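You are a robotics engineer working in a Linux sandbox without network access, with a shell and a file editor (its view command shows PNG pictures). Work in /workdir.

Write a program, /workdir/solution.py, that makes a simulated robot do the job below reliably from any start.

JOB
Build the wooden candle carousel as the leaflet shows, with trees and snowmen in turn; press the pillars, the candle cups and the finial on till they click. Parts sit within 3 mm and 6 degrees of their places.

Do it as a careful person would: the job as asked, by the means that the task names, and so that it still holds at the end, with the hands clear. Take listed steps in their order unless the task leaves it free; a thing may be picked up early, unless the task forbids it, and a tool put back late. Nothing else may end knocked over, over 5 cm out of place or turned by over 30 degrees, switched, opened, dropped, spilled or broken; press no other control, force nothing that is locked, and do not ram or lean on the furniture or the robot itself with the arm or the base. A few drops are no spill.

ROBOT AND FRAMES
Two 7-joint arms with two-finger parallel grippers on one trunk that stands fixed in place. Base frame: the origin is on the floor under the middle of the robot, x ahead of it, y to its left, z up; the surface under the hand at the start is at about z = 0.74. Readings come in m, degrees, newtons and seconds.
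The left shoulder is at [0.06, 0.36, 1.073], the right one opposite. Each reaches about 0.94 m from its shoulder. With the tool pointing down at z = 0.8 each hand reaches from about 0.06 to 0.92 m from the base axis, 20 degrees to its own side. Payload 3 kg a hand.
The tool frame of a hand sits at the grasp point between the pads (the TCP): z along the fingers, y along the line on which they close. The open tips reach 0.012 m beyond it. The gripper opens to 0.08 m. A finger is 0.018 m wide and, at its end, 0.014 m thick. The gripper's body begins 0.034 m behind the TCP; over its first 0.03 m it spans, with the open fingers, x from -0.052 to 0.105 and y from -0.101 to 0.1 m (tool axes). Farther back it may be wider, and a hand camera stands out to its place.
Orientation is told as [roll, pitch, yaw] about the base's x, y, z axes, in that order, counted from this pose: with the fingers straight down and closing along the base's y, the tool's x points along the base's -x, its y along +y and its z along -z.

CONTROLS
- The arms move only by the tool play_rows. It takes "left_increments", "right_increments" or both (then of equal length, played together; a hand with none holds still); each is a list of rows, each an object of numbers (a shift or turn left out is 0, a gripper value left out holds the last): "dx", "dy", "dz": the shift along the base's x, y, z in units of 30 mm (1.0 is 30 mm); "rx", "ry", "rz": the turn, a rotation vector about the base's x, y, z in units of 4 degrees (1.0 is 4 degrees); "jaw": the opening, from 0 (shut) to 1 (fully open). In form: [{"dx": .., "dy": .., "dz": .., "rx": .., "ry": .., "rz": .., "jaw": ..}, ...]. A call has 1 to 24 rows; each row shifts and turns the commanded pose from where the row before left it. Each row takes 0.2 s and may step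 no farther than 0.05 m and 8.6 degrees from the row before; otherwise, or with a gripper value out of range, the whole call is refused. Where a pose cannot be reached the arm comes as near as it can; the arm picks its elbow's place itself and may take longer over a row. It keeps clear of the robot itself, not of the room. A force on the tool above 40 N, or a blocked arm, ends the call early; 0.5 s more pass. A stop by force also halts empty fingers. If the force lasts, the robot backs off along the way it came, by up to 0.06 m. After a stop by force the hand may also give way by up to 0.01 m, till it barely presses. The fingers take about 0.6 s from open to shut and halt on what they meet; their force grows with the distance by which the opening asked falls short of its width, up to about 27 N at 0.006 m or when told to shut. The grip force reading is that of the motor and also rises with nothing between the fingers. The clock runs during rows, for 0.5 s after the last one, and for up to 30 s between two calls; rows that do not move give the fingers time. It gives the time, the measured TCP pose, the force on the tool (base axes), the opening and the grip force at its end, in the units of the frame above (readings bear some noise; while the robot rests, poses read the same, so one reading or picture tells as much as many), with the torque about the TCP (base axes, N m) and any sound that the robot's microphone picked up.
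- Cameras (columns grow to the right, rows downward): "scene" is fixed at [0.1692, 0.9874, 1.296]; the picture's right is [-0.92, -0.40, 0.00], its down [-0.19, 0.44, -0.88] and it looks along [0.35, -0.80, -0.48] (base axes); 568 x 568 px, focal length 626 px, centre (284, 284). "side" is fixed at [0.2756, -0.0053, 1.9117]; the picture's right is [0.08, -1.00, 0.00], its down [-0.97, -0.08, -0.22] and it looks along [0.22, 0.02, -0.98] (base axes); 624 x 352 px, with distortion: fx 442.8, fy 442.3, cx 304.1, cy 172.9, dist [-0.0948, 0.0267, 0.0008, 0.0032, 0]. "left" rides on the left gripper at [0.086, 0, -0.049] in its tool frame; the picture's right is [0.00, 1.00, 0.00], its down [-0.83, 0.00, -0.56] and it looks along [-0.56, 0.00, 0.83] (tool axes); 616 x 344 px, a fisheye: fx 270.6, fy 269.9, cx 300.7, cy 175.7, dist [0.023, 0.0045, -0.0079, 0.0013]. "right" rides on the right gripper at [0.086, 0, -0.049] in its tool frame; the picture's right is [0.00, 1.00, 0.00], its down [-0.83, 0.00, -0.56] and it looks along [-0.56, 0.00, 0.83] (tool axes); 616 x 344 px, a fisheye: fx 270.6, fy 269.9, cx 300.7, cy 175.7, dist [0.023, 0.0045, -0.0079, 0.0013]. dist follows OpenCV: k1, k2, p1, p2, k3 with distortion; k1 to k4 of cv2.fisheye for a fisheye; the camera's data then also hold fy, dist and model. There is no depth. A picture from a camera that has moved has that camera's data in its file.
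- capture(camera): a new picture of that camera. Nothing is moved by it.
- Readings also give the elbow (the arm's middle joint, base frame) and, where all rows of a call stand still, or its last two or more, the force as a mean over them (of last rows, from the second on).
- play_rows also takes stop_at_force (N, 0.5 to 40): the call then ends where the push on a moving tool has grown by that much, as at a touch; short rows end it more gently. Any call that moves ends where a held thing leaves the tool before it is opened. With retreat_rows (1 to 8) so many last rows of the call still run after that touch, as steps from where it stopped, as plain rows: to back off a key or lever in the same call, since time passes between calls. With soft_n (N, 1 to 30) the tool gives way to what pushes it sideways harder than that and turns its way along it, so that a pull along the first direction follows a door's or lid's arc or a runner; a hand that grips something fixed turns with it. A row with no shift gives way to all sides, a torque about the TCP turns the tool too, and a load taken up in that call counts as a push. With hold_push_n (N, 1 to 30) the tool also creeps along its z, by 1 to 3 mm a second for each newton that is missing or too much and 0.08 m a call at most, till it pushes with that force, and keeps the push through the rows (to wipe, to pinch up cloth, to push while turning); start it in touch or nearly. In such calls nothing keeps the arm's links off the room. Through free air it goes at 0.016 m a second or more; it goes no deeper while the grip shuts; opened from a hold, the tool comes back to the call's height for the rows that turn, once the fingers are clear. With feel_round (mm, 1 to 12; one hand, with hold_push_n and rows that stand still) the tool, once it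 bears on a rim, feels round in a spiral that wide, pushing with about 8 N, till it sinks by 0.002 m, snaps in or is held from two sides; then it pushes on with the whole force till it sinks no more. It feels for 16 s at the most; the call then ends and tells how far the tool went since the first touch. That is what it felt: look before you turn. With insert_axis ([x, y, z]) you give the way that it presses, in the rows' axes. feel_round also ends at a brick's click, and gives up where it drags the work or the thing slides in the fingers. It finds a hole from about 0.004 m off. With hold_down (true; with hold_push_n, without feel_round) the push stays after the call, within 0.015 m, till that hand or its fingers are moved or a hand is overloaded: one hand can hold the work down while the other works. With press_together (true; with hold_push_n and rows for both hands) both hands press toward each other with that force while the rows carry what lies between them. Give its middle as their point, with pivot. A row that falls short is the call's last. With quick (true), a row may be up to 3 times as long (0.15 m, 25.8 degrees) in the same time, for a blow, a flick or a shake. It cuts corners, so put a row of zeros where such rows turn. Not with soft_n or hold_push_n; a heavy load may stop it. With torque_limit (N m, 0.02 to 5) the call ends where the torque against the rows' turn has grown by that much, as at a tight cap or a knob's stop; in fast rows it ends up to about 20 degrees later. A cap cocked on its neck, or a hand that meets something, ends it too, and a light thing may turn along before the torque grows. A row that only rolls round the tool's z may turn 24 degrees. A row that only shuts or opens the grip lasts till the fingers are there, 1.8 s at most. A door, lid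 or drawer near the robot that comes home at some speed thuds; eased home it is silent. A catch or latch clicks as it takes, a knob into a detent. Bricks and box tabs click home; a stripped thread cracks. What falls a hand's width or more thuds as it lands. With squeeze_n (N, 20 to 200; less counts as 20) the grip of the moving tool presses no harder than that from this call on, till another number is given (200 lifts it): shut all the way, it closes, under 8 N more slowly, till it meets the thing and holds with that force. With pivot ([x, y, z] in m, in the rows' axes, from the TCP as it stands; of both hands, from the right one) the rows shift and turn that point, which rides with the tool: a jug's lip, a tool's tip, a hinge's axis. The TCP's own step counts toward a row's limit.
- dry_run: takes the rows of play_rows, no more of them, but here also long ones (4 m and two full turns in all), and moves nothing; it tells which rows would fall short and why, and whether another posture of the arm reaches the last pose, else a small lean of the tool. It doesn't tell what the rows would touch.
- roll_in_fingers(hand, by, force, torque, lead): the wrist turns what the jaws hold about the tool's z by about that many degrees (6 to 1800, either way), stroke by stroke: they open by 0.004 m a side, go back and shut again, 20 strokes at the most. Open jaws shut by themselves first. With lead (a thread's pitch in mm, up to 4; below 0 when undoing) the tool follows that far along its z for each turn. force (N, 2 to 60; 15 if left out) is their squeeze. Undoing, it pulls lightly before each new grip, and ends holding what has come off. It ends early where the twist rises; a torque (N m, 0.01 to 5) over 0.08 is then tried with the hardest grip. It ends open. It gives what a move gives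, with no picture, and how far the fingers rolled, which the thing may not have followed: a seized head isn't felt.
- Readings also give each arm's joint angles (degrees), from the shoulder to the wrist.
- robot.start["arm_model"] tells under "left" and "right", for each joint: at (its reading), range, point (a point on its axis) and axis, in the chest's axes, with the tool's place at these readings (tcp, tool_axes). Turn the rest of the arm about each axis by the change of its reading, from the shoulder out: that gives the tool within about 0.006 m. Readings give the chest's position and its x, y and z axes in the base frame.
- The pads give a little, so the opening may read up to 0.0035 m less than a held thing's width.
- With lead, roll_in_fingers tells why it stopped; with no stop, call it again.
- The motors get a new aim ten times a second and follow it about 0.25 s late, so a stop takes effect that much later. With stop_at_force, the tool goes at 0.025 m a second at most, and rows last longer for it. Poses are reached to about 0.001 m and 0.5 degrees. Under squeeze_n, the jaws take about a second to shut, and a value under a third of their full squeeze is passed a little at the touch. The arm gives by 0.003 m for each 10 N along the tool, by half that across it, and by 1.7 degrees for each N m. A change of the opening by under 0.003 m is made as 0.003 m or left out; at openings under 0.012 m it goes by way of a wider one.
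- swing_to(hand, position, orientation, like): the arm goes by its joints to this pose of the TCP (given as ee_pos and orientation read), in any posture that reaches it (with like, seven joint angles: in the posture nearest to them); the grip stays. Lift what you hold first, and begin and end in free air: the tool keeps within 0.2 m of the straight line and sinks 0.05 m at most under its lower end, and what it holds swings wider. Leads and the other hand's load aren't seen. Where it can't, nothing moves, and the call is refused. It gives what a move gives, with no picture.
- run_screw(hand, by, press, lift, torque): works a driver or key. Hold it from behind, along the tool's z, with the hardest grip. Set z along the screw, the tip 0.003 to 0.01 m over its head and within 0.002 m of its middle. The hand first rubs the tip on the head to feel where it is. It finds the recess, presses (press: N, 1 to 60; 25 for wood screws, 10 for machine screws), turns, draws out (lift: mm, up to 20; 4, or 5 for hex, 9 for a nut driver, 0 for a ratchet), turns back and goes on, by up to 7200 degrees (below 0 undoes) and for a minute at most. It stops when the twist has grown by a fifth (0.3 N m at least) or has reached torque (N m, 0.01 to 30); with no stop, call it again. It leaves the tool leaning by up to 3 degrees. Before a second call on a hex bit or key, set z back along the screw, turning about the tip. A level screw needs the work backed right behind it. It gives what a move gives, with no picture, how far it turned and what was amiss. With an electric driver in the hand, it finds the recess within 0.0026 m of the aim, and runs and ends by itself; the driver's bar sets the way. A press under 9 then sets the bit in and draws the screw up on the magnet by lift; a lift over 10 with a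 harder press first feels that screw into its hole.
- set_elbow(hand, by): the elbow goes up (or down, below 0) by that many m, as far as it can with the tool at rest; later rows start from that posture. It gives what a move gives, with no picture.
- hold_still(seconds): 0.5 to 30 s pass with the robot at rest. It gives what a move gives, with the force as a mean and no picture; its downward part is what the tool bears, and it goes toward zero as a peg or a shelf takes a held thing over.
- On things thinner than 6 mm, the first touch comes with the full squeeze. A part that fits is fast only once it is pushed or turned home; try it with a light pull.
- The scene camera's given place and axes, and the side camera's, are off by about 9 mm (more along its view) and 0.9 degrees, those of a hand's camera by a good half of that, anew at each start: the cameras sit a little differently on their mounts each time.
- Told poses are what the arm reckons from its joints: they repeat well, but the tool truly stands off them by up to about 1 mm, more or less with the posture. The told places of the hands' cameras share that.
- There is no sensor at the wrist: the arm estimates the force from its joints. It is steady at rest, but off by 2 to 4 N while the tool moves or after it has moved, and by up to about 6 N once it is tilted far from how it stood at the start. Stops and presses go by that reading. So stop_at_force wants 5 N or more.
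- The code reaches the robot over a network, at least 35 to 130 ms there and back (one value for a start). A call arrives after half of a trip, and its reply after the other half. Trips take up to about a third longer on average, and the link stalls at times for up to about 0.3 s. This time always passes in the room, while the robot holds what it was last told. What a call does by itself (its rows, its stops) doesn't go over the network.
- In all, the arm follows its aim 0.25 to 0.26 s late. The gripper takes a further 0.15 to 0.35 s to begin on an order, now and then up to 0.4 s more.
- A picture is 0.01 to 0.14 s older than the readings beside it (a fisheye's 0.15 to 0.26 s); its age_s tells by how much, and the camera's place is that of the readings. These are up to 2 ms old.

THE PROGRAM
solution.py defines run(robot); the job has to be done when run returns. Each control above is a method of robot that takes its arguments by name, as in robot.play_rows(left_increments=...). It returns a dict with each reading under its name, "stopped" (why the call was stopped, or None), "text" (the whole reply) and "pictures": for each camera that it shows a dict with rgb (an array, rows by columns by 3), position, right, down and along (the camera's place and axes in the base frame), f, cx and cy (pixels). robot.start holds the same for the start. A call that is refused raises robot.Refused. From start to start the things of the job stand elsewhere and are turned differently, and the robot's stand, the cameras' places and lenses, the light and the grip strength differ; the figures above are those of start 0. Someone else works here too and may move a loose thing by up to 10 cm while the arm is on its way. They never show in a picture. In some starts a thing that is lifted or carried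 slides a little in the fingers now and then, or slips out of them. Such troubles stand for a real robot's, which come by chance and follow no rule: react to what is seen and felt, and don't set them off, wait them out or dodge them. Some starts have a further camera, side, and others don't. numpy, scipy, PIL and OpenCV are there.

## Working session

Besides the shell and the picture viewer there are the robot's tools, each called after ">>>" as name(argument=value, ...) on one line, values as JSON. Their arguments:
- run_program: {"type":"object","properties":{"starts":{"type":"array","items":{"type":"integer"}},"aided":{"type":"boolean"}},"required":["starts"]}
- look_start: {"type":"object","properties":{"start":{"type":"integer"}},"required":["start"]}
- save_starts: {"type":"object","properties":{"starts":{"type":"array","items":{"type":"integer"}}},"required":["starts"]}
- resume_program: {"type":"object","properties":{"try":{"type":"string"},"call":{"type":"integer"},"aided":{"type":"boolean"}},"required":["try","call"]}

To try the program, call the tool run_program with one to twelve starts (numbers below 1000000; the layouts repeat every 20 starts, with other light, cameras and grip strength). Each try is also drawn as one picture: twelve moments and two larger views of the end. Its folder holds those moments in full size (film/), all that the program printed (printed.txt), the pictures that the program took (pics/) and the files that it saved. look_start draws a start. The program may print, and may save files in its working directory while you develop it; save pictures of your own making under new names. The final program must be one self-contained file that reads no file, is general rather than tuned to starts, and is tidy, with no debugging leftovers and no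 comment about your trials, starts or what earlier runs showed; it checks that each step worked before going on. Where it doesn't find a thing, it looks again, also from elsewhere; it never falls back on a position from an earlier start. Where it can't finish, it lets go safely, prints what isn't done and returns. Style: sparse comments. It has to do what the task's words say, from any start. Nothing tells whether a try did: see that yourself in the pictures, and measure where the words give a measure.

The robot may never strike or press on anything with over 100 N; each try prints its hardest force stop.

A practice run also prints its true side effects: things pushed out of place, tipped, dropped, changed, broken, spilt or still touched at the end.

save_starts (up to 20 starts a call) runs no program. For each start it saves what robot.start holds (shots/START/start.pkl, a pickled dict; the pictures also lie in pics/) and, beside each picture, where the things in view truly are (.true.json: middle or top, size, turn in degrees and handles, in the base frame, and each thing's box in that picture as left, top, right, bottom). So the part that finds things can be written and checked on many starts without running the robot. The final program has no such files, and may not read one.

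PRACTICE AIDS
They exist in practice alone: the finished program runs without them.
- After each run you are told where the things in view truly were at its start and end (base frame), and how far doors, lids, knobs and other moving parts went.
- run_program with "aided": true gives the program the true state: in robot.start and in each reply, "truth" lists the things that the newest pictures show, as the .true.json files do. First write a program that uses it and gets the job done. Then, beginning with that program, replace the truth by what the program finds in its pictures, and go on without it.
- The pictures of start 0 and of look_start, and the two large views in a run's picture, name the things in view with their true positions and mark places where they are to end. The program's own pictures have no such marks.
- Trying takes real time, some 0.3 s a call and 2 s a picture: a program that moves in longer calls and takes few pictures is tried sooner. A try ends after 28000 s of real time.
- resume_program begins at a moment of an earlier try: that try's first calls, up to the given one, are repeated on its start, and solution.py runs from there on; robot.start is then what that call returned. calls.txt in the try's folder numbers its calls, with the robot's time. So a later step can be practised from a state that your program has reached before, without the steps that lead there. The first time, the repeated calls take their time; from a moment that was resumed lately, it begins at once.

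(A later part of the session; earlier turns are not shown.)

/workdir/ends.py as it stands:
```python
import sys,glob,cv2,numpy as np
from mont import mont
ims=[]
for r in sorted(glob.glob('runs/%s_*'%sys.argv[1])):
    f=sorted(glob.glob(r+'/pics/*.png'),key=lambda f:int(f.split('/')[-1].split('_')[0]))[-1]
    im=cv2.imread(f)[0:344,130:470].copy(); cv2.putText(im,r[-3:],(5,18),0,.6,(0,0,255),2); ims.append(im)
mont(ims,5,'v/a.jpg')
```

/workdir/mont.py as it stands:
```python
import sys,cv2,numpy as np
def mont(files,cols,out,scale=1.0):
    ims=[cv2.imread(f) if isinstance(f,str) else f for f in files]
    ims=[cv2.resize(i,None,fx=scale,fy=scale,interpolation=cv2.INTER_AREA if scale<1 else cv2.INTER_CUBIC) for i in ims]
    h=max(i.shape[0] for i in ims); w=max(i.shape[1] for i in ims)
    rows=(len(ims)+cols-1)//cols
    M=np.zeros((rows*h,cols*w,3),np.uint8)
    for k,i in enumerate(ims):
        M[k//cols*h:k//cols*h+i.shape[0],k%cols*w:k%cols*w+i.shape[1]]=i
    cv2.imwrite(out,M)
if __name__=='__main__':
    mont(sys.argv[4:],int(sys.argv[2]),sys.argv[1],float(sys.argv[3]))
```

View /workdir/v/a.jpg

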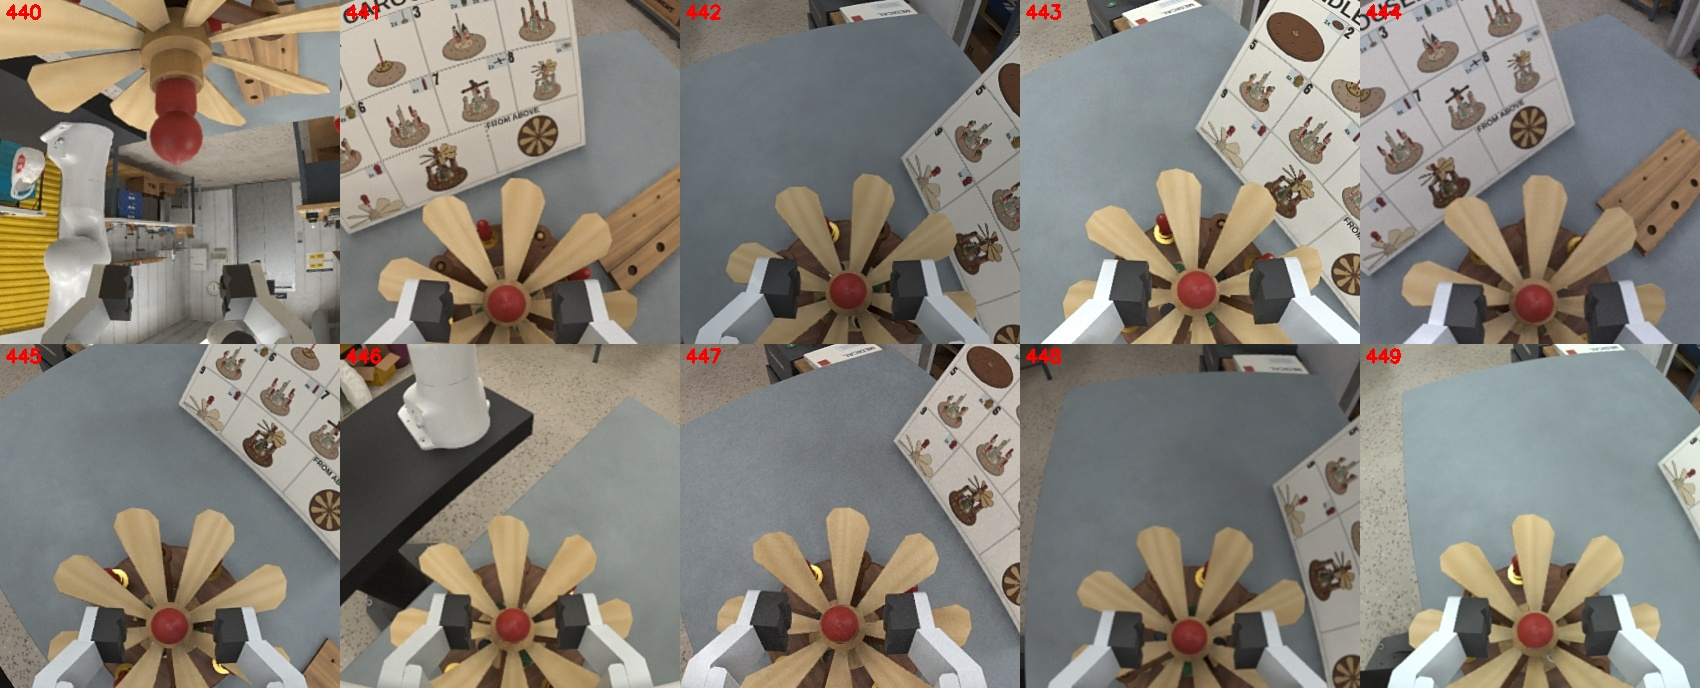

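>>> run_program(starts=[450,451,452,453,454,455,456,457,458,459])

```text
start 450: the program ran to its end; ended at 1363 s after 737 calls; force stops 0; side effects: none; picture: runs/040_start450/film.png
truly, at the start (base frame, m): carousel base middle [0.676, 0.097, 0.761], turned -88.0 degrees; carousel turntable middle [0.808, 0.297, 0.835], turned 87.0 degrees; wooden snowman middle [0.823, -0.229, 0.77], turned 109.0 degrees; red candle middle [0.678, -0.11, 0.779], turned -90.0 degrees; wooden fir tree middle [0.521, -0.449, 0.771], turned 10.0 degrees; red candle middle [0.678, -0.17, 0.779], turned -90.0 degrees; wooden snowman middle [0.469, 0.011, 0.77], turned 23.0 degrees; red candle middle [0.678, -0.23, 0.779], turned -90.0 degrees; wooden fir tree middle [0.541, -0.201, 0.771], turned -120.0 degrees; red candle middle [0.678, -0.29, 0.779], turned -90.0 degrees; carousel top frame middle [0.797, 0.476, 0.751], turned 91.0 degrees; carousel fan middle [0.605, 0.514, 0.757], turned 178.0 degrees; carousel pillar middle [0.742, -0.11, 0.81], turned -90.0 degrees; candle cup middle [0.521, 0.066, 0.754], turned -81.0 degrees; carousel pillar middle [0.742, -0.17, 0.81], turned -90.0 degrees; candle cup middle [0.506, -0.127, 0.754], turned 126.0 degrees
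truly, at the end (base frame, m): carousel base middle [0.659, 0.097, 0.761], turned -66.0 degrees; carousel turntable middle [0.658, 0.098, 0.86], turned 8.0 degrees; wooden snowman middle [0.663, 0.066, 0.804], turned 74.0 degrees; red candle middle [0.739, 0.134, 0.81], turned 162.0 degrees; wooden fir tree middle [0.627, 0.093, 0.805], turned -70.0 degrees; red candle middle [0.622, 0.178, 0.81], turned -114.0 degrees; wooden snowman middle [0.654, 0.129, 0.804], turned 171.0 degrees; red candle middle [0.695, 0.017, 0.81], turned -89.0 degrees; wooden fir tree middle [0.69, 0.102, 0.805], turned 161.0 degrees; red candle middle [0.578, 0.061, 0.81], turned -127.0 degrees; carousel top frame middle [0.659, 0.098, 0.888], turned 24.0 degrees; carousel fan middle [0.659, 0.097, 0.929], turned 178.0 degrees; carousel pillar middle [0.682, 0.159, 0.825], turned -125.0 degrees; candle cup middle [0.622, 0.177, 0.776], turned -178.0 degrees; carousel pillar middle [0.635, 0.036, 0.825], turned -89.0 degrees; candle cup middle [0.739, 0.134, 0.776], turned 125.0 degrees
the right arm stopped: stopped in row 8 (right hand): the held thing left the tool; the commanded pose is now the measured one; looking again
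the cup is not where it was; looking again
The carousel is built.

start 451: the program ran to its end; ended at 1419 s after 786 calls; force stops 0; side effects: none; picture: runs/040_start451/film.png
truly, at the start (base frame, m): carousel base middle [0.506, 0.047, 0.761], turned -91.0 degrees; carousel turntable middle [0.642, 0.268, 0.835], turned -172.0 degrees; wooden snowman middle [0.415, -0.314, 0.77], turned 151.0 degrees; red candle middle [0.536, -0.111, 0.779], turned -91.0 degrees; wooden fir tree middle [0.33, -0.175, 0.771], turned -77.0 degrees; red candle middle [0.535, -0.171, 0.779], turned -91.0 degrees; wooden snowman middle [0.686, -0.069, 0.77], turned -54.0 degrees; red candle middle [0.534, -0.231, 0.779], turned -91.0 degrees; wooden fir tree middle [0.704, -0.163, 0.771], turned -154.0 degrees; red candle middle [0.533, -0.291, 0.779], turned -91.0 degrees; carousel top frame middle [0.702, 0.471, 0.751], turned -81.0 degrees; carousel fan middle [0.424, 0.484, 0.757], turned -154.0 degrees; carousel pillar middle [0.6, -0.113, 0.81], turned -91.0 degrees; candle cup middle [0.34, -0.119, 0.754], turned -143.0 degrees; carousel pillar middle [0.599, -0.173, 0.81], turned -91.0 degrees; candle cup middle [0.347, 0.058, 0.754], turned -98.0 degrees
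truly, at the end (base frame, m): carousel base middle [0.506, 0.047, 0.761], turned -90.0 degrees; carousel turntable middle [0.506, 0.046, 0.86], turned 30.0 degrees; wooden snowman middle [0.49, 0.074, 0.804], turned -21.0 degrees; red candle middle [0.417, 0.047, 0.81], turned 150.0 degrees; wooden fir tree middle [0.478, 0.031, 0.805], turned 101.0 degrees; red candle middle [0.506, 0.135, 0.81], turned -91.0 degrees; wooden snowman middle [0.522, 0.019, 0.804], turned -67.0 degrees; red candle middle [0.505, -0.042, 0.81], turned -91.0 degrees; wooden fir tree middle [0.533, 0.062, 0.805], turned -62.0 degrees; red candle middle [0.594, 0.046, 0.81], turned -67.0 degrees; carousel top frame middle [0.506, 0.047, 0.888], turned -90.0 degrees; carousel fan middle [0.506, 0.046, 0.929], turned -156.0 degrees; carousel pillar middle [0.459, 0.094, 0.825], turned -88.0 degrees; candle cup middle [0.506, 0.135, 0.776], turned -95.0 degrees; carousel pillar middle [0.553, 0.093, 0.825], turned -92.0 degrees; candle cup middle [0.418, 0.047, 0.776], turned 81.0 degrees
the left arm stopped: stopped in row 5 (left hand): the held thing left the tool; the commanded pose is now the measured one; looking again
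the right arm stopped: stopped in row 12 (right hand): the held thing left the tool; the commanded pose is now the measured one; looking again
The carousel is built.

start 452: the program ran to its end; ended at 1302 s after 715 calls; force stops 0; side effects: none; picture: runs/040_start452/film.png
truly, at the start (base frame, m): carousel base middle [0.517, 0.226, 0.761], turned 93.0 degrees; carousel turntable middle [0.708, 0.359, 0.835], turned -87.0 degrees; wooden snowman middle [0.701, 0.207, 0.77], turned 162.0 degrees; red candle middle [0.573, 0.055, 0.779], turned -82.0 degrees; wooden fir tree middle [0.863, -0.153, 0.771], turned -84.0 degrees; red candle middle [0.582, -0.004, 0.779], turned -82.0 degrees; wooden snowman middle [0.562, -0.207, 0.77], turned -104.0 degrees; red candle middle [0.59, -0.064, 0.779], turned -82.0 degrees; wooden fir tree middle [0.487, -0.005, 0.771], turned 12.0 degrees; red candle middle [0.598, -0.123, 0.779], turned -82.0 degrees; carousel top frame middle [0.859, 0.539, 0.751], turned -91.0 degrees; carousel fan middle [0.524, 0.592, 0.757], turned -93.0 degrees; carousel pillar middle [0.637, 0.064, 0.81], turned -82.0 degrees; candle cup middle [0.535, -0.281, 0.754], turned 127.0 degrees; carousel pillar middle [0.645, 0.004, 0.81], turned -82.0 degrees; candle cup middle [0.43, -0.125, 0.754], turned -14.0 degrees
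truly, at the end (base frame, m): carousel base middle [0.517, 0.226, 0.761], turned 93.0 degrees; carousel turntable middle [0.516, 0.226, 0.86], turned -8.0 degrees; wooden snowman middle [0.485, 0.231, 0.804], turned -133.0 degrees; red candle middle [0.429, 0.222, 0.81], turned -58.0 degrees; wooden fir tree middle [0.512, 0.195, 0.805], turned -36.0 degrees; red candle middle [0.512, 0.315, 0.81], turned -70.0 degrees; wooden snowman middle [0.548, 0.222, 0.804], turned -25.0 degrees; red candle middle [0.521, 0.138, 0.81], turned -83.0 degrees; wooden fir tree middle [0.521, 0.258, 0.805], turned 12.0 degrees; red candle middle [0.605, 0.231, 0.81], turned -94.0 degrees; carousel top frame middle [0.517, 0.226, 0.888], turned -177.0 degrees; carousel fan middle [0.517, 0.226, 0.929], turned -93.0 degrees; carousel pillar middle [0.468, 0.27, 0.825], turned -81.0 degrees; candle cup middle [0.521, 0.138, 0.776], turned 116.0 degrees; carousel pillar middle [0.566, 0.182, 0.825], turned -82.0 degrees; candle cup middle [0.512, 0.314, 0.776], turned 11.0 degrees
not found: snowman; looking again
The carousel is built.

start 453: the program ran to its end; ended at 1285 s after 716 calls; force stops 0; side effects: none; picture: runs/040_start453/film.png
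truly, at the start (base frame, m): carousel base middle [0.498, 0.107, 0.761], turned -32.0 degrees; carousel turntable middle [0.74, 0.223, 0.835], turned -63.0 degrees; wooden snowman middle [0.744, 0.069, 0.77], turned 122.0 degrees; red candle middle [0.632, -0.158, 0.779], turned -85.0 degrees; wooden fir tree middle [0.499, -0.193, 0.771], turned 172.0 degrees; red candle middle [0.637, -0.218, 0.779], turned -85.0 degrees; wooden snowman middle [0.746, -0.004, 0.77], turned 74.0 degrees; red candle middle [0.643, -0.278, 0.779], turned -85.0 degrees; wooden fir tree middle [0.486, -0.421, 0.771], turned 51.0 degrees; red candle middle [0.648, -0.337, 0.779], turned -85.0 degrees; carousel top frame middle [0.723, 0.488, 0.751], turned 71.0 degrees; carousel fan middle [0.496, 0.429, 0.757], turned 96.0 degrees; carousel pillar middle [0.696, -0.152, 0.81], turned -85.0 degrees; candle cup middle [0.565, -0.16, 0.754], turned -131.0 degrees; carousel pillar middle [0.701, -0.212, 0.81], turned -85.0 degrees; candle cup middle [0.664, -0.421, 0.754], turned 37.0 degrees
truly, at the end (base frame, m): carousel base middle [0.498, 0.105, 0.761], turned -31.0 degrees; carousel turntable middle [0.498, 0.105, 0.86], turned 177.0 degrees; wooden snowman middle [0.496, 0.074, 0.804], turned -70.0 degrees; red candle middle [0.543, 0.181, 0.81], turned -120.0 degrees; wooden fir tree middle [0.53, 0.103, 0.805], turned 93.0 degrees; red candle middle [0.423, 0.15, 0.81], turned -85.0 degrees; wooden snowman middle [0.5, 0.137, 0.804], turned 51.0 degrees; red candle middle [0.453, 0.029, 0.81], turned -96.0 degrees; wooden fir tree middle [0.466, 0.107, 0.805], turned -70.0 degrees; red candle middle [0.574, 0.06, 0.81], turned -85.0 degrees; carousel top frame middle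 [0.498, 0.106, 0.888], turned 59.0 degrees; carousel fan middle [0.498, 0.105, 0.929], turned 96.0 degrees; carousel pillar middle [0.482, 0.169, 0.825], turned -82.0 degrees; candle cup middle [0.453, 0.03, 0.776], turned -104.0 degrees; carousel pillar middle [0.562, 0.121, 0.825], turned -84.0 degrees; candle cup middle [0.422, 0.15, 0.776], turned 109.0 degrees
the finial is not where it was; looking again
The carousel is built.

start 454: the program ran to its end; ended at 1200 s after 659 calls; force stops 0; side effects: none; picture: runs/040_start454/film.png
truly, at the start (base frame, m): carousel base middle [0.555, 0.205, 0.761], turned -88.0 degrees; carousel turntable middle [0.696, 0.402, 0.835], turned -65.0 degrees; wooden snowman middle [0.661, -0.283, 0.77], turned 5.0 degrees; red candle middle [0.572, -0.011, 0.779], turned -92.0 degrees; wooden fir tree middle [0.48, 0.022, 0.771], turned -41.0 degrees; red candle middle [0.571, -0.071, 0.779], turned -92.0 degrees; wooden snowman middle [0.732, 0.114, 0.77], turned 149.0 degrees; red candle middle [0.569, -0.131, 0.779], turned -92.0 degrees; wooden fir tree middle [0.739, -0.015, 0.771], turned -4.0 degrees; red candle middle [0.567, -0.191, 0.779], turned -92.0 degrees; carousel top frame middle [0.69, 0.588, 0.751], turned 179.0 degrees; carousel fan middle [0.465, 0.517, 0.757], turned 43.0 degrees; carousel pillar middle [0.636, -0.013, 0.81], turned -92.0 degrees; candle cup middle [0.383, -0.062, 0.754], turned 78.0 degrees; carousel pillar middle [0.635, -0.073, 0.81], turned -92.0 degrees; candle cup middle [0.496, -0.163, 0.754], turned -46.0 degrees
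truly, at the end (base frame, m): carousel base middle [0.554, 0.206, 0.761], turned -88.0 degrees; carousel turntable middle [0.554, 0.206, 0.86], turned -63.0 degrees; wooden snowman middle [0.568, 0.177, 0.804], turned 8.0 degrees; red candle middle [0.466, 0.203, 0.81], turned -68.0 degrees; wooden fir tree middle [0.525, 0.191, 0.805], turned 141.0 degrees; red candle middle [0.557, 0.118, 0.81], turned -91.0 degrees; wooden snowman middle [0.539, 0.234, 0.804], turned 75.0 degrees; red candle middle [0.642, 0.209, 0.81], turned -116.0 degrees; wooden fir tree middle [0.582, 0.22, 0.805], turned -54.0 degrees; red candle middle [0.551, 0.294, 0.81], turned -91.0 degrees; carousel top frame middle [0.554, 0.206, 0.888], turned 92.0 degrees; carousel fan middle [0.554, 0.206, 0.929], turned 47.0 degrees; carousel pillar middle [0.505, 0.251, 0.825], turned -92.0 degrees; candle cup middle [0.557, 0.118, 0.776], turned 22.0 degrees; carousel pillar middle [0.509, 0.158, 0.825], turned -92.0 degrees; candle cup middle [0.642, 0.209, 0.776], turned -42.0 degrees
The carousel is built.

start 455: the program ran to its end; ended at 1588 s after 857 calls; force stops 0; side effects: none; picture: runs/040_start455/film.png
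truly, at the start (base frame, m): carousel base middle [0.612, 0.022, 0.761], turned -78.0 degrees; carousel turntable middle [0.732, 0.281, 0.835], turned -93.0 degrees; wooden snowman middle [0.43, -0.02, 0.77], turned 138.0 degrees; red candle middle [0.658, -0.175, 0.779], turned -94.0 degrees; wooden fir tree middle [0.848, -0.359, 0.771], turned -110.0 degrees; red candle middle [0.654, -0.235, 0.779], turned -94.0 degrees; wooden snowman middle [0.497, -0.173, 0.77], turned 146.0 degrees; red candle middle [0.649, -0.295, 0.779], turned -94.0 degrees; wooden fir tree middle [0.448, -0.138, 0.771], turned -160.0 degrees; red candle middle [0.644, -0.355, 0.779], turned -94.0 degrees; carousel top frame middle [0.854, 0.421, 0.751], turned -68.0 degrees; carousel fan middle [0.486, 0.451, 0.757], turned -41.0 degrees; carousel pillar middle [0.722, -0.18, 0.81], turned -94.0 degrees; candle cup middle [0.431, -0.272, 0.754], turned -45.0 degrees; carousel pillar middle [0.717, -0.24, 0.81], turned -94.0 degrees; candle cup middle [0.453, -0.375, 0.754], turned -167.0 degrees
truly, at the end (base frame, m): carousel base middle [0.612, 0.024, 0.761], turned -79.0 degrees; carousel turntable middle [0.612, 0.024, 0.86], turned -32.0 degrees; wooden snowman middle [0.585, 0.041, 0.804], turned -140.0 degrees; red candle middle [0.595, 0.111, 0.81], turned -131.0 degrees; wooden fir tree middle [0.595, -0.003, 0.805], turned -80.0 degrees; red candle middle [0.63, -0.063, 0.81], turned -94.0 degrees; wooden snowman middle [0.639, 0.006, 0.804], turned -173.0 degrees; red candle middle [0.699, 0.041, 0.81], turned -70.0 degrees; wooden fir tree middle [0.629, 0.05, 0.805], turned 13.0 degrees; red candle middle [0.525, 0.007, 0.81], turned -155.0 degrees; carousel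 top frame middle [0.612, 0.024, 0.888], turned -169.0 degrees; carousel fan middle [0.612, 0.023, 0.929], turned -41.0 degrees; carousel pillar middle [0.649, 0.079, 0.825], turned -105.0 degrees; candle cup middle [0.698, 0.041, 0.776], turned -48.0 degrees; carousel pillar middle [0.576, -0.031, 0.825], turned -97.0 degrees; candle cup middle [0.595, 0.11, 0.776], turned 160.0 degrees
the left arm stopped: stopped in row 5 (left hand): the held thing left the tool; the commanded pose is now the measured one; looking again
the right arm stopped: stopped in row 6 (right hand): the held thing left the tool; the commanded pose is now the measured one; looking again
the cup is not where it was; looking again
The carousel is built.

start 456: the program ran to its end; ended at 1158 s after 649 calls; force stops 0; side effects: none; picture: runs/040_start456/film.png
truly, at the start (base frame, m): carousel base middle [0.684, 0.087, 0.761], turned -94.0 degrees; carousel turntable middle [0.819, 0.285, 0.835], turned 148.0 degrees; wooden snowman middle [0.484, -0.031, 0.77], turned -103.0 degrees; red candle middle [0.61, -0.158, 0.779], turned -91.0 degrees; wooden fir tree middle [0.817, -0.155, 0.771], turned -91.0 degrees; red candle middle [0.609, -0.218, 0.779], turned -91.0 degrees; wooden snowman middle [0.844, -0.023, 0.77], turned -39.0 degrees; red candle middle [0.608, -0.278, 0.779], turned -91.0 degrees; wooden fir tree middle [0.539, -0.34, 0.771], turned -95.0 degrees; red candle middle [0.608, -0.338, 0.779], turned -91.0 degrees; carousel top frame middle [0.815, 0.476, 0.751], turned -172.0 degrees; carousel fan middle [0.564, 0.456, 0.757], turned 150.0 degrees; carousel pillar middle [0.674, -0.159, 0.81], turned -91.0 degrees; candle cup middle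 [0.722, -0.089, 0.754], turned -56.0 degrees; carousel pillar middle [0.673, -0.219, 0.81], turned -91.0 degrees; candle cup middle [0.522, 0.058, 0.754], turned -83.0 degrees
truly, at the end (base frame, m): carousel base middle [0.664, 0.087, 0.761], turned -69.0 degrees; carousel turntable middle [0.664, 0.086, 0.86], turned -176.0 degrees; wooden snowman middle [0.662, 0.118, 0.804], turned 7.0 degrees; red candle middle [0.746, 0.118, 0.81], turned -151.0 degrees; wooden fir tree middle [0.632, 0.084, 0.805], turned -161.0 degrees; red candle middle [0.632, 0.169, 0.81], turned -103.0 degrees; wooden snowman middle [0.667, 0.054, 0.804], turned 56.0 degrees; red candle middle [0.695, 0.004, 0.81], turned -91.0 degrees; wooden fir tree middle [0.696, 0.089, 0.805], turned -11.0 degrees; red candle middle [0.581, 0.055, 0.81], turned -162.0 degrees; carousel top frame middle [0.664, 0.087, 0.888], turned 111.0 degrees; carousel fan middle [0.664, 0.087, 0.929], turned 150.0 degrees; carousel pillar middle [0.691, 0.147, 0.825], turned -116.0 degrees; candle cup middle [0.695, 0.004, 0.776], turned -58.0 degrees; carousel pillar middle [0.637, 0.026, 0.825], turned -91.0 degrees; candle cup middle [0.581, 0.055, 0.776], turned -49.0 degrees
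The carousel is built.

start 457: the program ran to its end; ended at 1269 s after 664 calls; force stops 0; side effects: none; picture: runs/040_start457/film.png
truly, at the start (base frame, m): carousel base middle [0.564, 0.13, 0.761], turned -95.0 degrees; carousel turntable middle [0.649, 0.342, 0.835], turned -103.0 degrees; wooden snowman middle [0.384, 0.266, 0.77], turned 27.0 degrees; red candle middle [0.578, -0.06, 0.779], turned -90.0 degrees; wooden fir tree middle [0.735, -0.221, 0.771], turned 33.0 degrees; red candle middle [0.578, -0.12, 0.779], turned -90.0 degrees; wooden snowman middle [0.389, 0.069, 0.77], turned -123.0 degrees; red candle middle [0.578, -0.18, 0.779], turned -90.0 degrees; wooden fir tree middle [0.513, -0.125, 0.771], turned -47.0 degrees; red candle middle [0.578, -0.24, 0.779], turned -90.0 degrees; carousel top frame middle [0.726, 0.521, 0.751], turned -89.0 degrees; carousel fan middle [0.448, 0.566, 0.757], turned -151.0 degrees; carousel pillar middle [0.642, -0.06, 0.81], turned -90.0 degrees; candle cup middle [0.489, -0.287, 0.754], turned -144.0 degrees; carousel pillar middle [0.642, -0.12, 0.81], turned -90.0 degrees; candle cup middle [0.502, -0.357, 0.754], turned -84.0 degrees
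truly, at the end (base frame, m): carousel base middle [0.564, 0.131, 0.761], turned -94.0 degrees; carousel turntable middle [0.564, 0.131, 0.86], turned 178.0 degrees; wooden snowman middle [0.596, 0.13, 0.804], turned -39.0 degrees; red candle middle [0.476, 0.137, 0.81], turned -66.0 degrees; wooden fir tree middle [0.562, 0.099, 0.805], turned -4.0 degrees; red candle middle [0.651, 0.125, 0.81], turned -65.0 degrees; wooden snowman middle [0.531, 0.132, 0.804], turned 123.0 degrees; red candle middle [0.569, 0.219, 0.81], turned -91.0 degrees; wooden fir tree middle [0.565, 0.164, 0.805], turned -130.0 degrees; red candle middle [0.558, 0.043, 0.81], turned -114.0 degrees; carousel top frame middle [0.565, 0.131, 0.888], turned 176.0 degrees; carousel fan middle [0.564, 0.131, 0.929], turned -151.0 degrees; carousel pillar middle [0.52, 0.18, 0.825], turned -89.0 degrees; candle cup middle [0.476, 0.137, 0.776], turned 63.0 degrees; carousel pillar middle [0.614, 0.174, 0.825], turned -89.0 degrees; candle cup middle [0.558, 0.043, 0.776], turned -106.0 degrees
The carousel is built.

start 458: the program ran to its end; ended at 1170 s after 636 calls; force stops 0; side effects: none; picture: runs/040_start458/film.png
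truly, at the start (base frame, m): carousel base middle [0.62, 0.09, 0.761], turned -90.0 degrees; carousel turntable middle [0.707, 0.292, 0.835], turned -92.0 degrees; wooden snowman middle [0.408, 0.072, 0.77], turned -44.0 degrees; red candle middle [0.607, -0.13, 0.779], turned -90.0 degrees; wooden fir tree middle [0.506, -0.279, 0.771], turned -128.0 degrees; red candle middle [0.608, -0.19, 0.779], turned -90.0 degrees; wooden snowman middle [0.463, 0.063, 0.77], turned 4.0 degrees; red candle middle [0.608, -0.25, 0.779], turned -90.0 degrees; wooden fir tree middle [0.74, -0.296, 0.771], turned -73.0 degrees; red candle middle [0.608, -0.31, 0.779], turned -90.0 degrees; carousel top frame middle [0.757, 0.456, 0.751], turned 63.0 degrees; carousel fan middle [0.497, 0.365, 0.757], turned -59.0 degrees; carousel pillar middle [0.671, -0.13, 0.81], turned -90.0 degrees; candle cup middle [0.43, -0.093, 0.754], turned 51.0 degrees; carousel pillar middle [0.672, -0.19, 0.81], turned -90.0 degrees; candle cup middle [0.74, -0.065, 0.754], turned -1.0 degrees
truly, at the end (base frame, m): carousel base middle [0.621, 0.091, 0.761], turned -91.0 degrees; carousel turntable middle [0.62, 0.091, 0.86], turned 28.0 degrees; wooden snowman middle [0.592, 0.076, 0.804], turned 98.0 degrees; red candle middle [0.709, 0.09, 0.81], turned -126.0 degrees; wooden fir tree middle [0.605, 0.119, 0.805], turned -165.0 degrees; red candle middle [0.621, 0.179, 0.81], turned -102.0 degrees; wooden snowman middle [0.649, 0.106, 0.804], turned 88.0 degrees; red candle middle [0.532, 0.092, 0.81], turned 175.0 degrees; wooden fir tree middle [0.635, 0.063, 0.805], turned -74.0 degrees; red candle middle [0.619, 0.002, 0.81], turned -90.0 degrees; carousel top frame middle [0.621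, 0.091, 0.888], turned -1.0 degrees; carousel fan middle [0.621, 0.091, 0.929], turned -59.0 degrees; carousel pillar middle [0.668, 0.137, 0.825], turned -113.0 degrees; candle cup middle [0.709, 0.09, 0.776], turned 50.0 degrees; carousel pillar middle [0.574, 0.138, 0.825], turned -56.0 degrees; candle cup middle [0.533, 0.092, 0.776], turned 7.0 degrees
The carousel is built.

start 459: the program ran to its end; ended at 1163 s after 657 calls; force stops 0; side effects: none; picture: runs/040_start459/film.png
truly, at the start (base frame, m): carousel base middle [0.524, 0.109, 0.761], turned -62.0 degrees; carousel turntable middle [0.582, 0.329, 0.835], turned -87.0 degrees; wooden snowman middle [0.317, -0.02, 0.77], turned -142.0 degrees; red candle middle [0.555, -0.091, 0.779], turned -85.0 degrees; wooden fir tree middle [0.43, -0.166, 0.771], turned 3.0 degrees; red candle middle [0.56, -0.151, 0.779], turned -85.0 degrees; wooden snowman middle [0.326, 0.157, 0.77], turned -91.0 degrees; red candle middle [0.565, -0.21, 0.779], turned -85.0 degrees; wooden fir tree middle [0.474, -0.072, 0.771], turned -73.0 degrees; red candle middle [0.57, -0.27, 0.779], turned -85.0 degrees; carousel top frame middle [0.737, 0.479, 0.751], turned -22.0 degrees; carousel fan middle [0.379, 0.43, 0.757], turned -108.0 degrees; carousel pillar middle [0.619, -0.085, 0.81], turned -85.0 degrees; candle cup middle [0.321, 0.247, 0.754], turned 171.0 degrees; carousel pillar middle [0.624, -0.145, 0.81], turned -85.0 degrees; candle cup middle [0.38, -0.116, 0.754], turned -63.0 degrees
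truly, at the end (base frame, m): carousel base middle [0.524, 0.109, 0.761], turned -63.0 degrees; carousel turntable middle [0.523, 0.109, 0.86], turned 173.0 degrees; wooden snowman middle [0.52, 0.077, 0.804], turned 135.0 degrees; red candle middle [0.602, 0.148, 0.81], turned -85.0 degrees; wooden fir tree middle [0.491, 0.112, 0.805], turned -120.0 degrees; red candle middle [0.445, 0.068, 0.81], turned -49.0 degrees; wooden snowman middle [0.527, 0.14, 0.804], turned -58.0 degrees; red candle middle [0.483, 0.187, 0.81], turned -86.0 degrees; wooden fir tree middle [0.555, 0.105, 0.805], turned -86.0 degrees; red candle middle [0.564, 0.03, 0.81], turned -85.0 degrees; carousel top frame middle [0.524, 0.109, 0.888], turned -63.0 degrees; carousel fan middle [0.523, 0.109, 0.929], turned -110.0 degrees; carousel pillar middle [0.544, 0.171, 0.825], turned -86.0 degrees; candle cup middle [0.445, 0.069, 0.776], turned -164.0 degrees; carousel pillar middle [0.461, 0.129, 0.825], turned -84.0 degrees; candle cup middle [0.602, 0.149, 0.776], turned -60.0 degrees
the cup is not where it was; looking again
The carousel is built.
```

```bash
cd /workdir && python3 ends.py 040 && cmp solution.py final_039.py
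```

```text
(no output)
```

View /workdir/v/a.jpg

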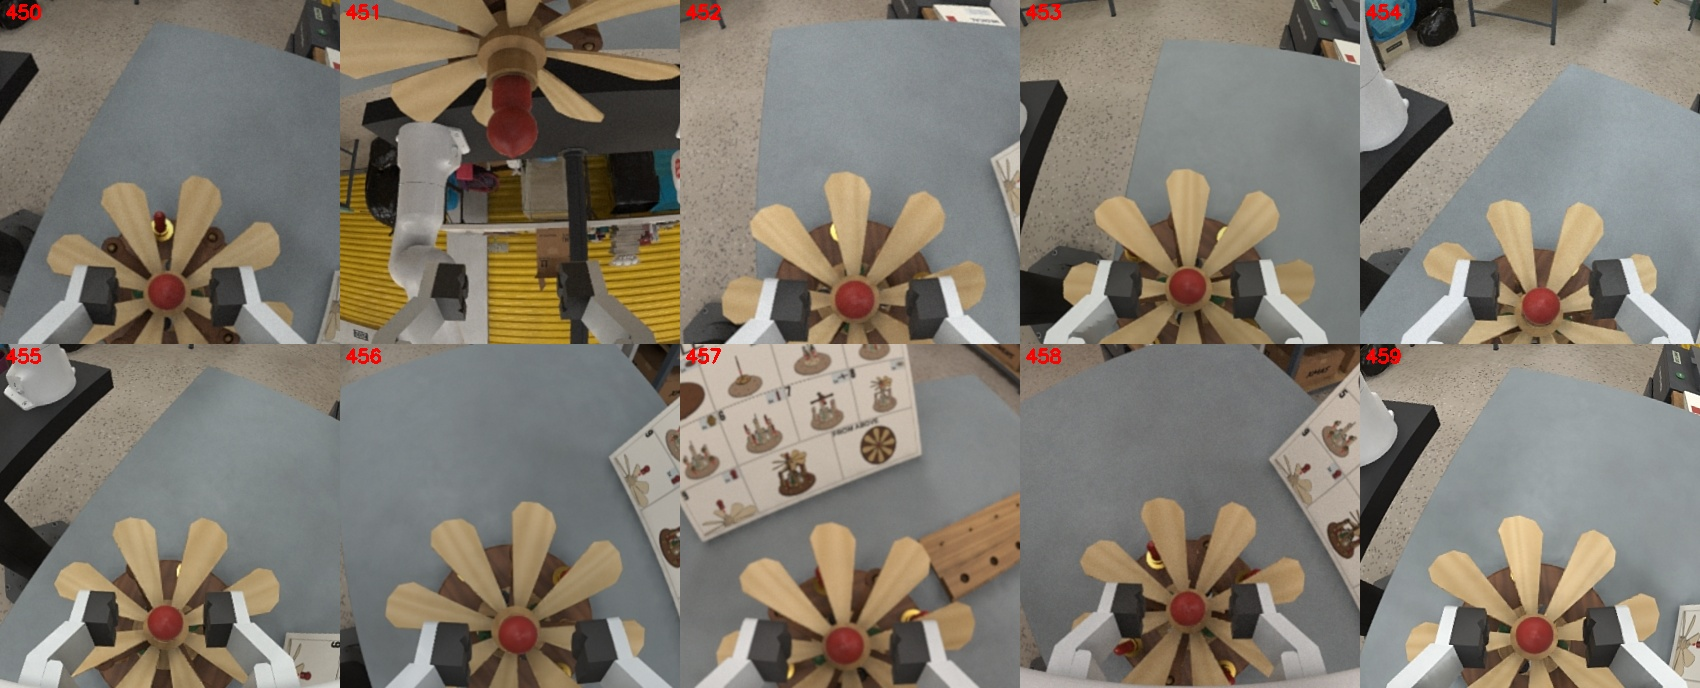

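```bash
cd /workdir && cmp solution.py final_039.py && echo same && wc -l solution.py && python3 -m py_compile solution.py && echo compiles && grep -nE "open\(|pickle|np\.load|imread|imwrite|truth|np\.save" solution.py | head
```

```text
same
1985 solution.py
compiles
```

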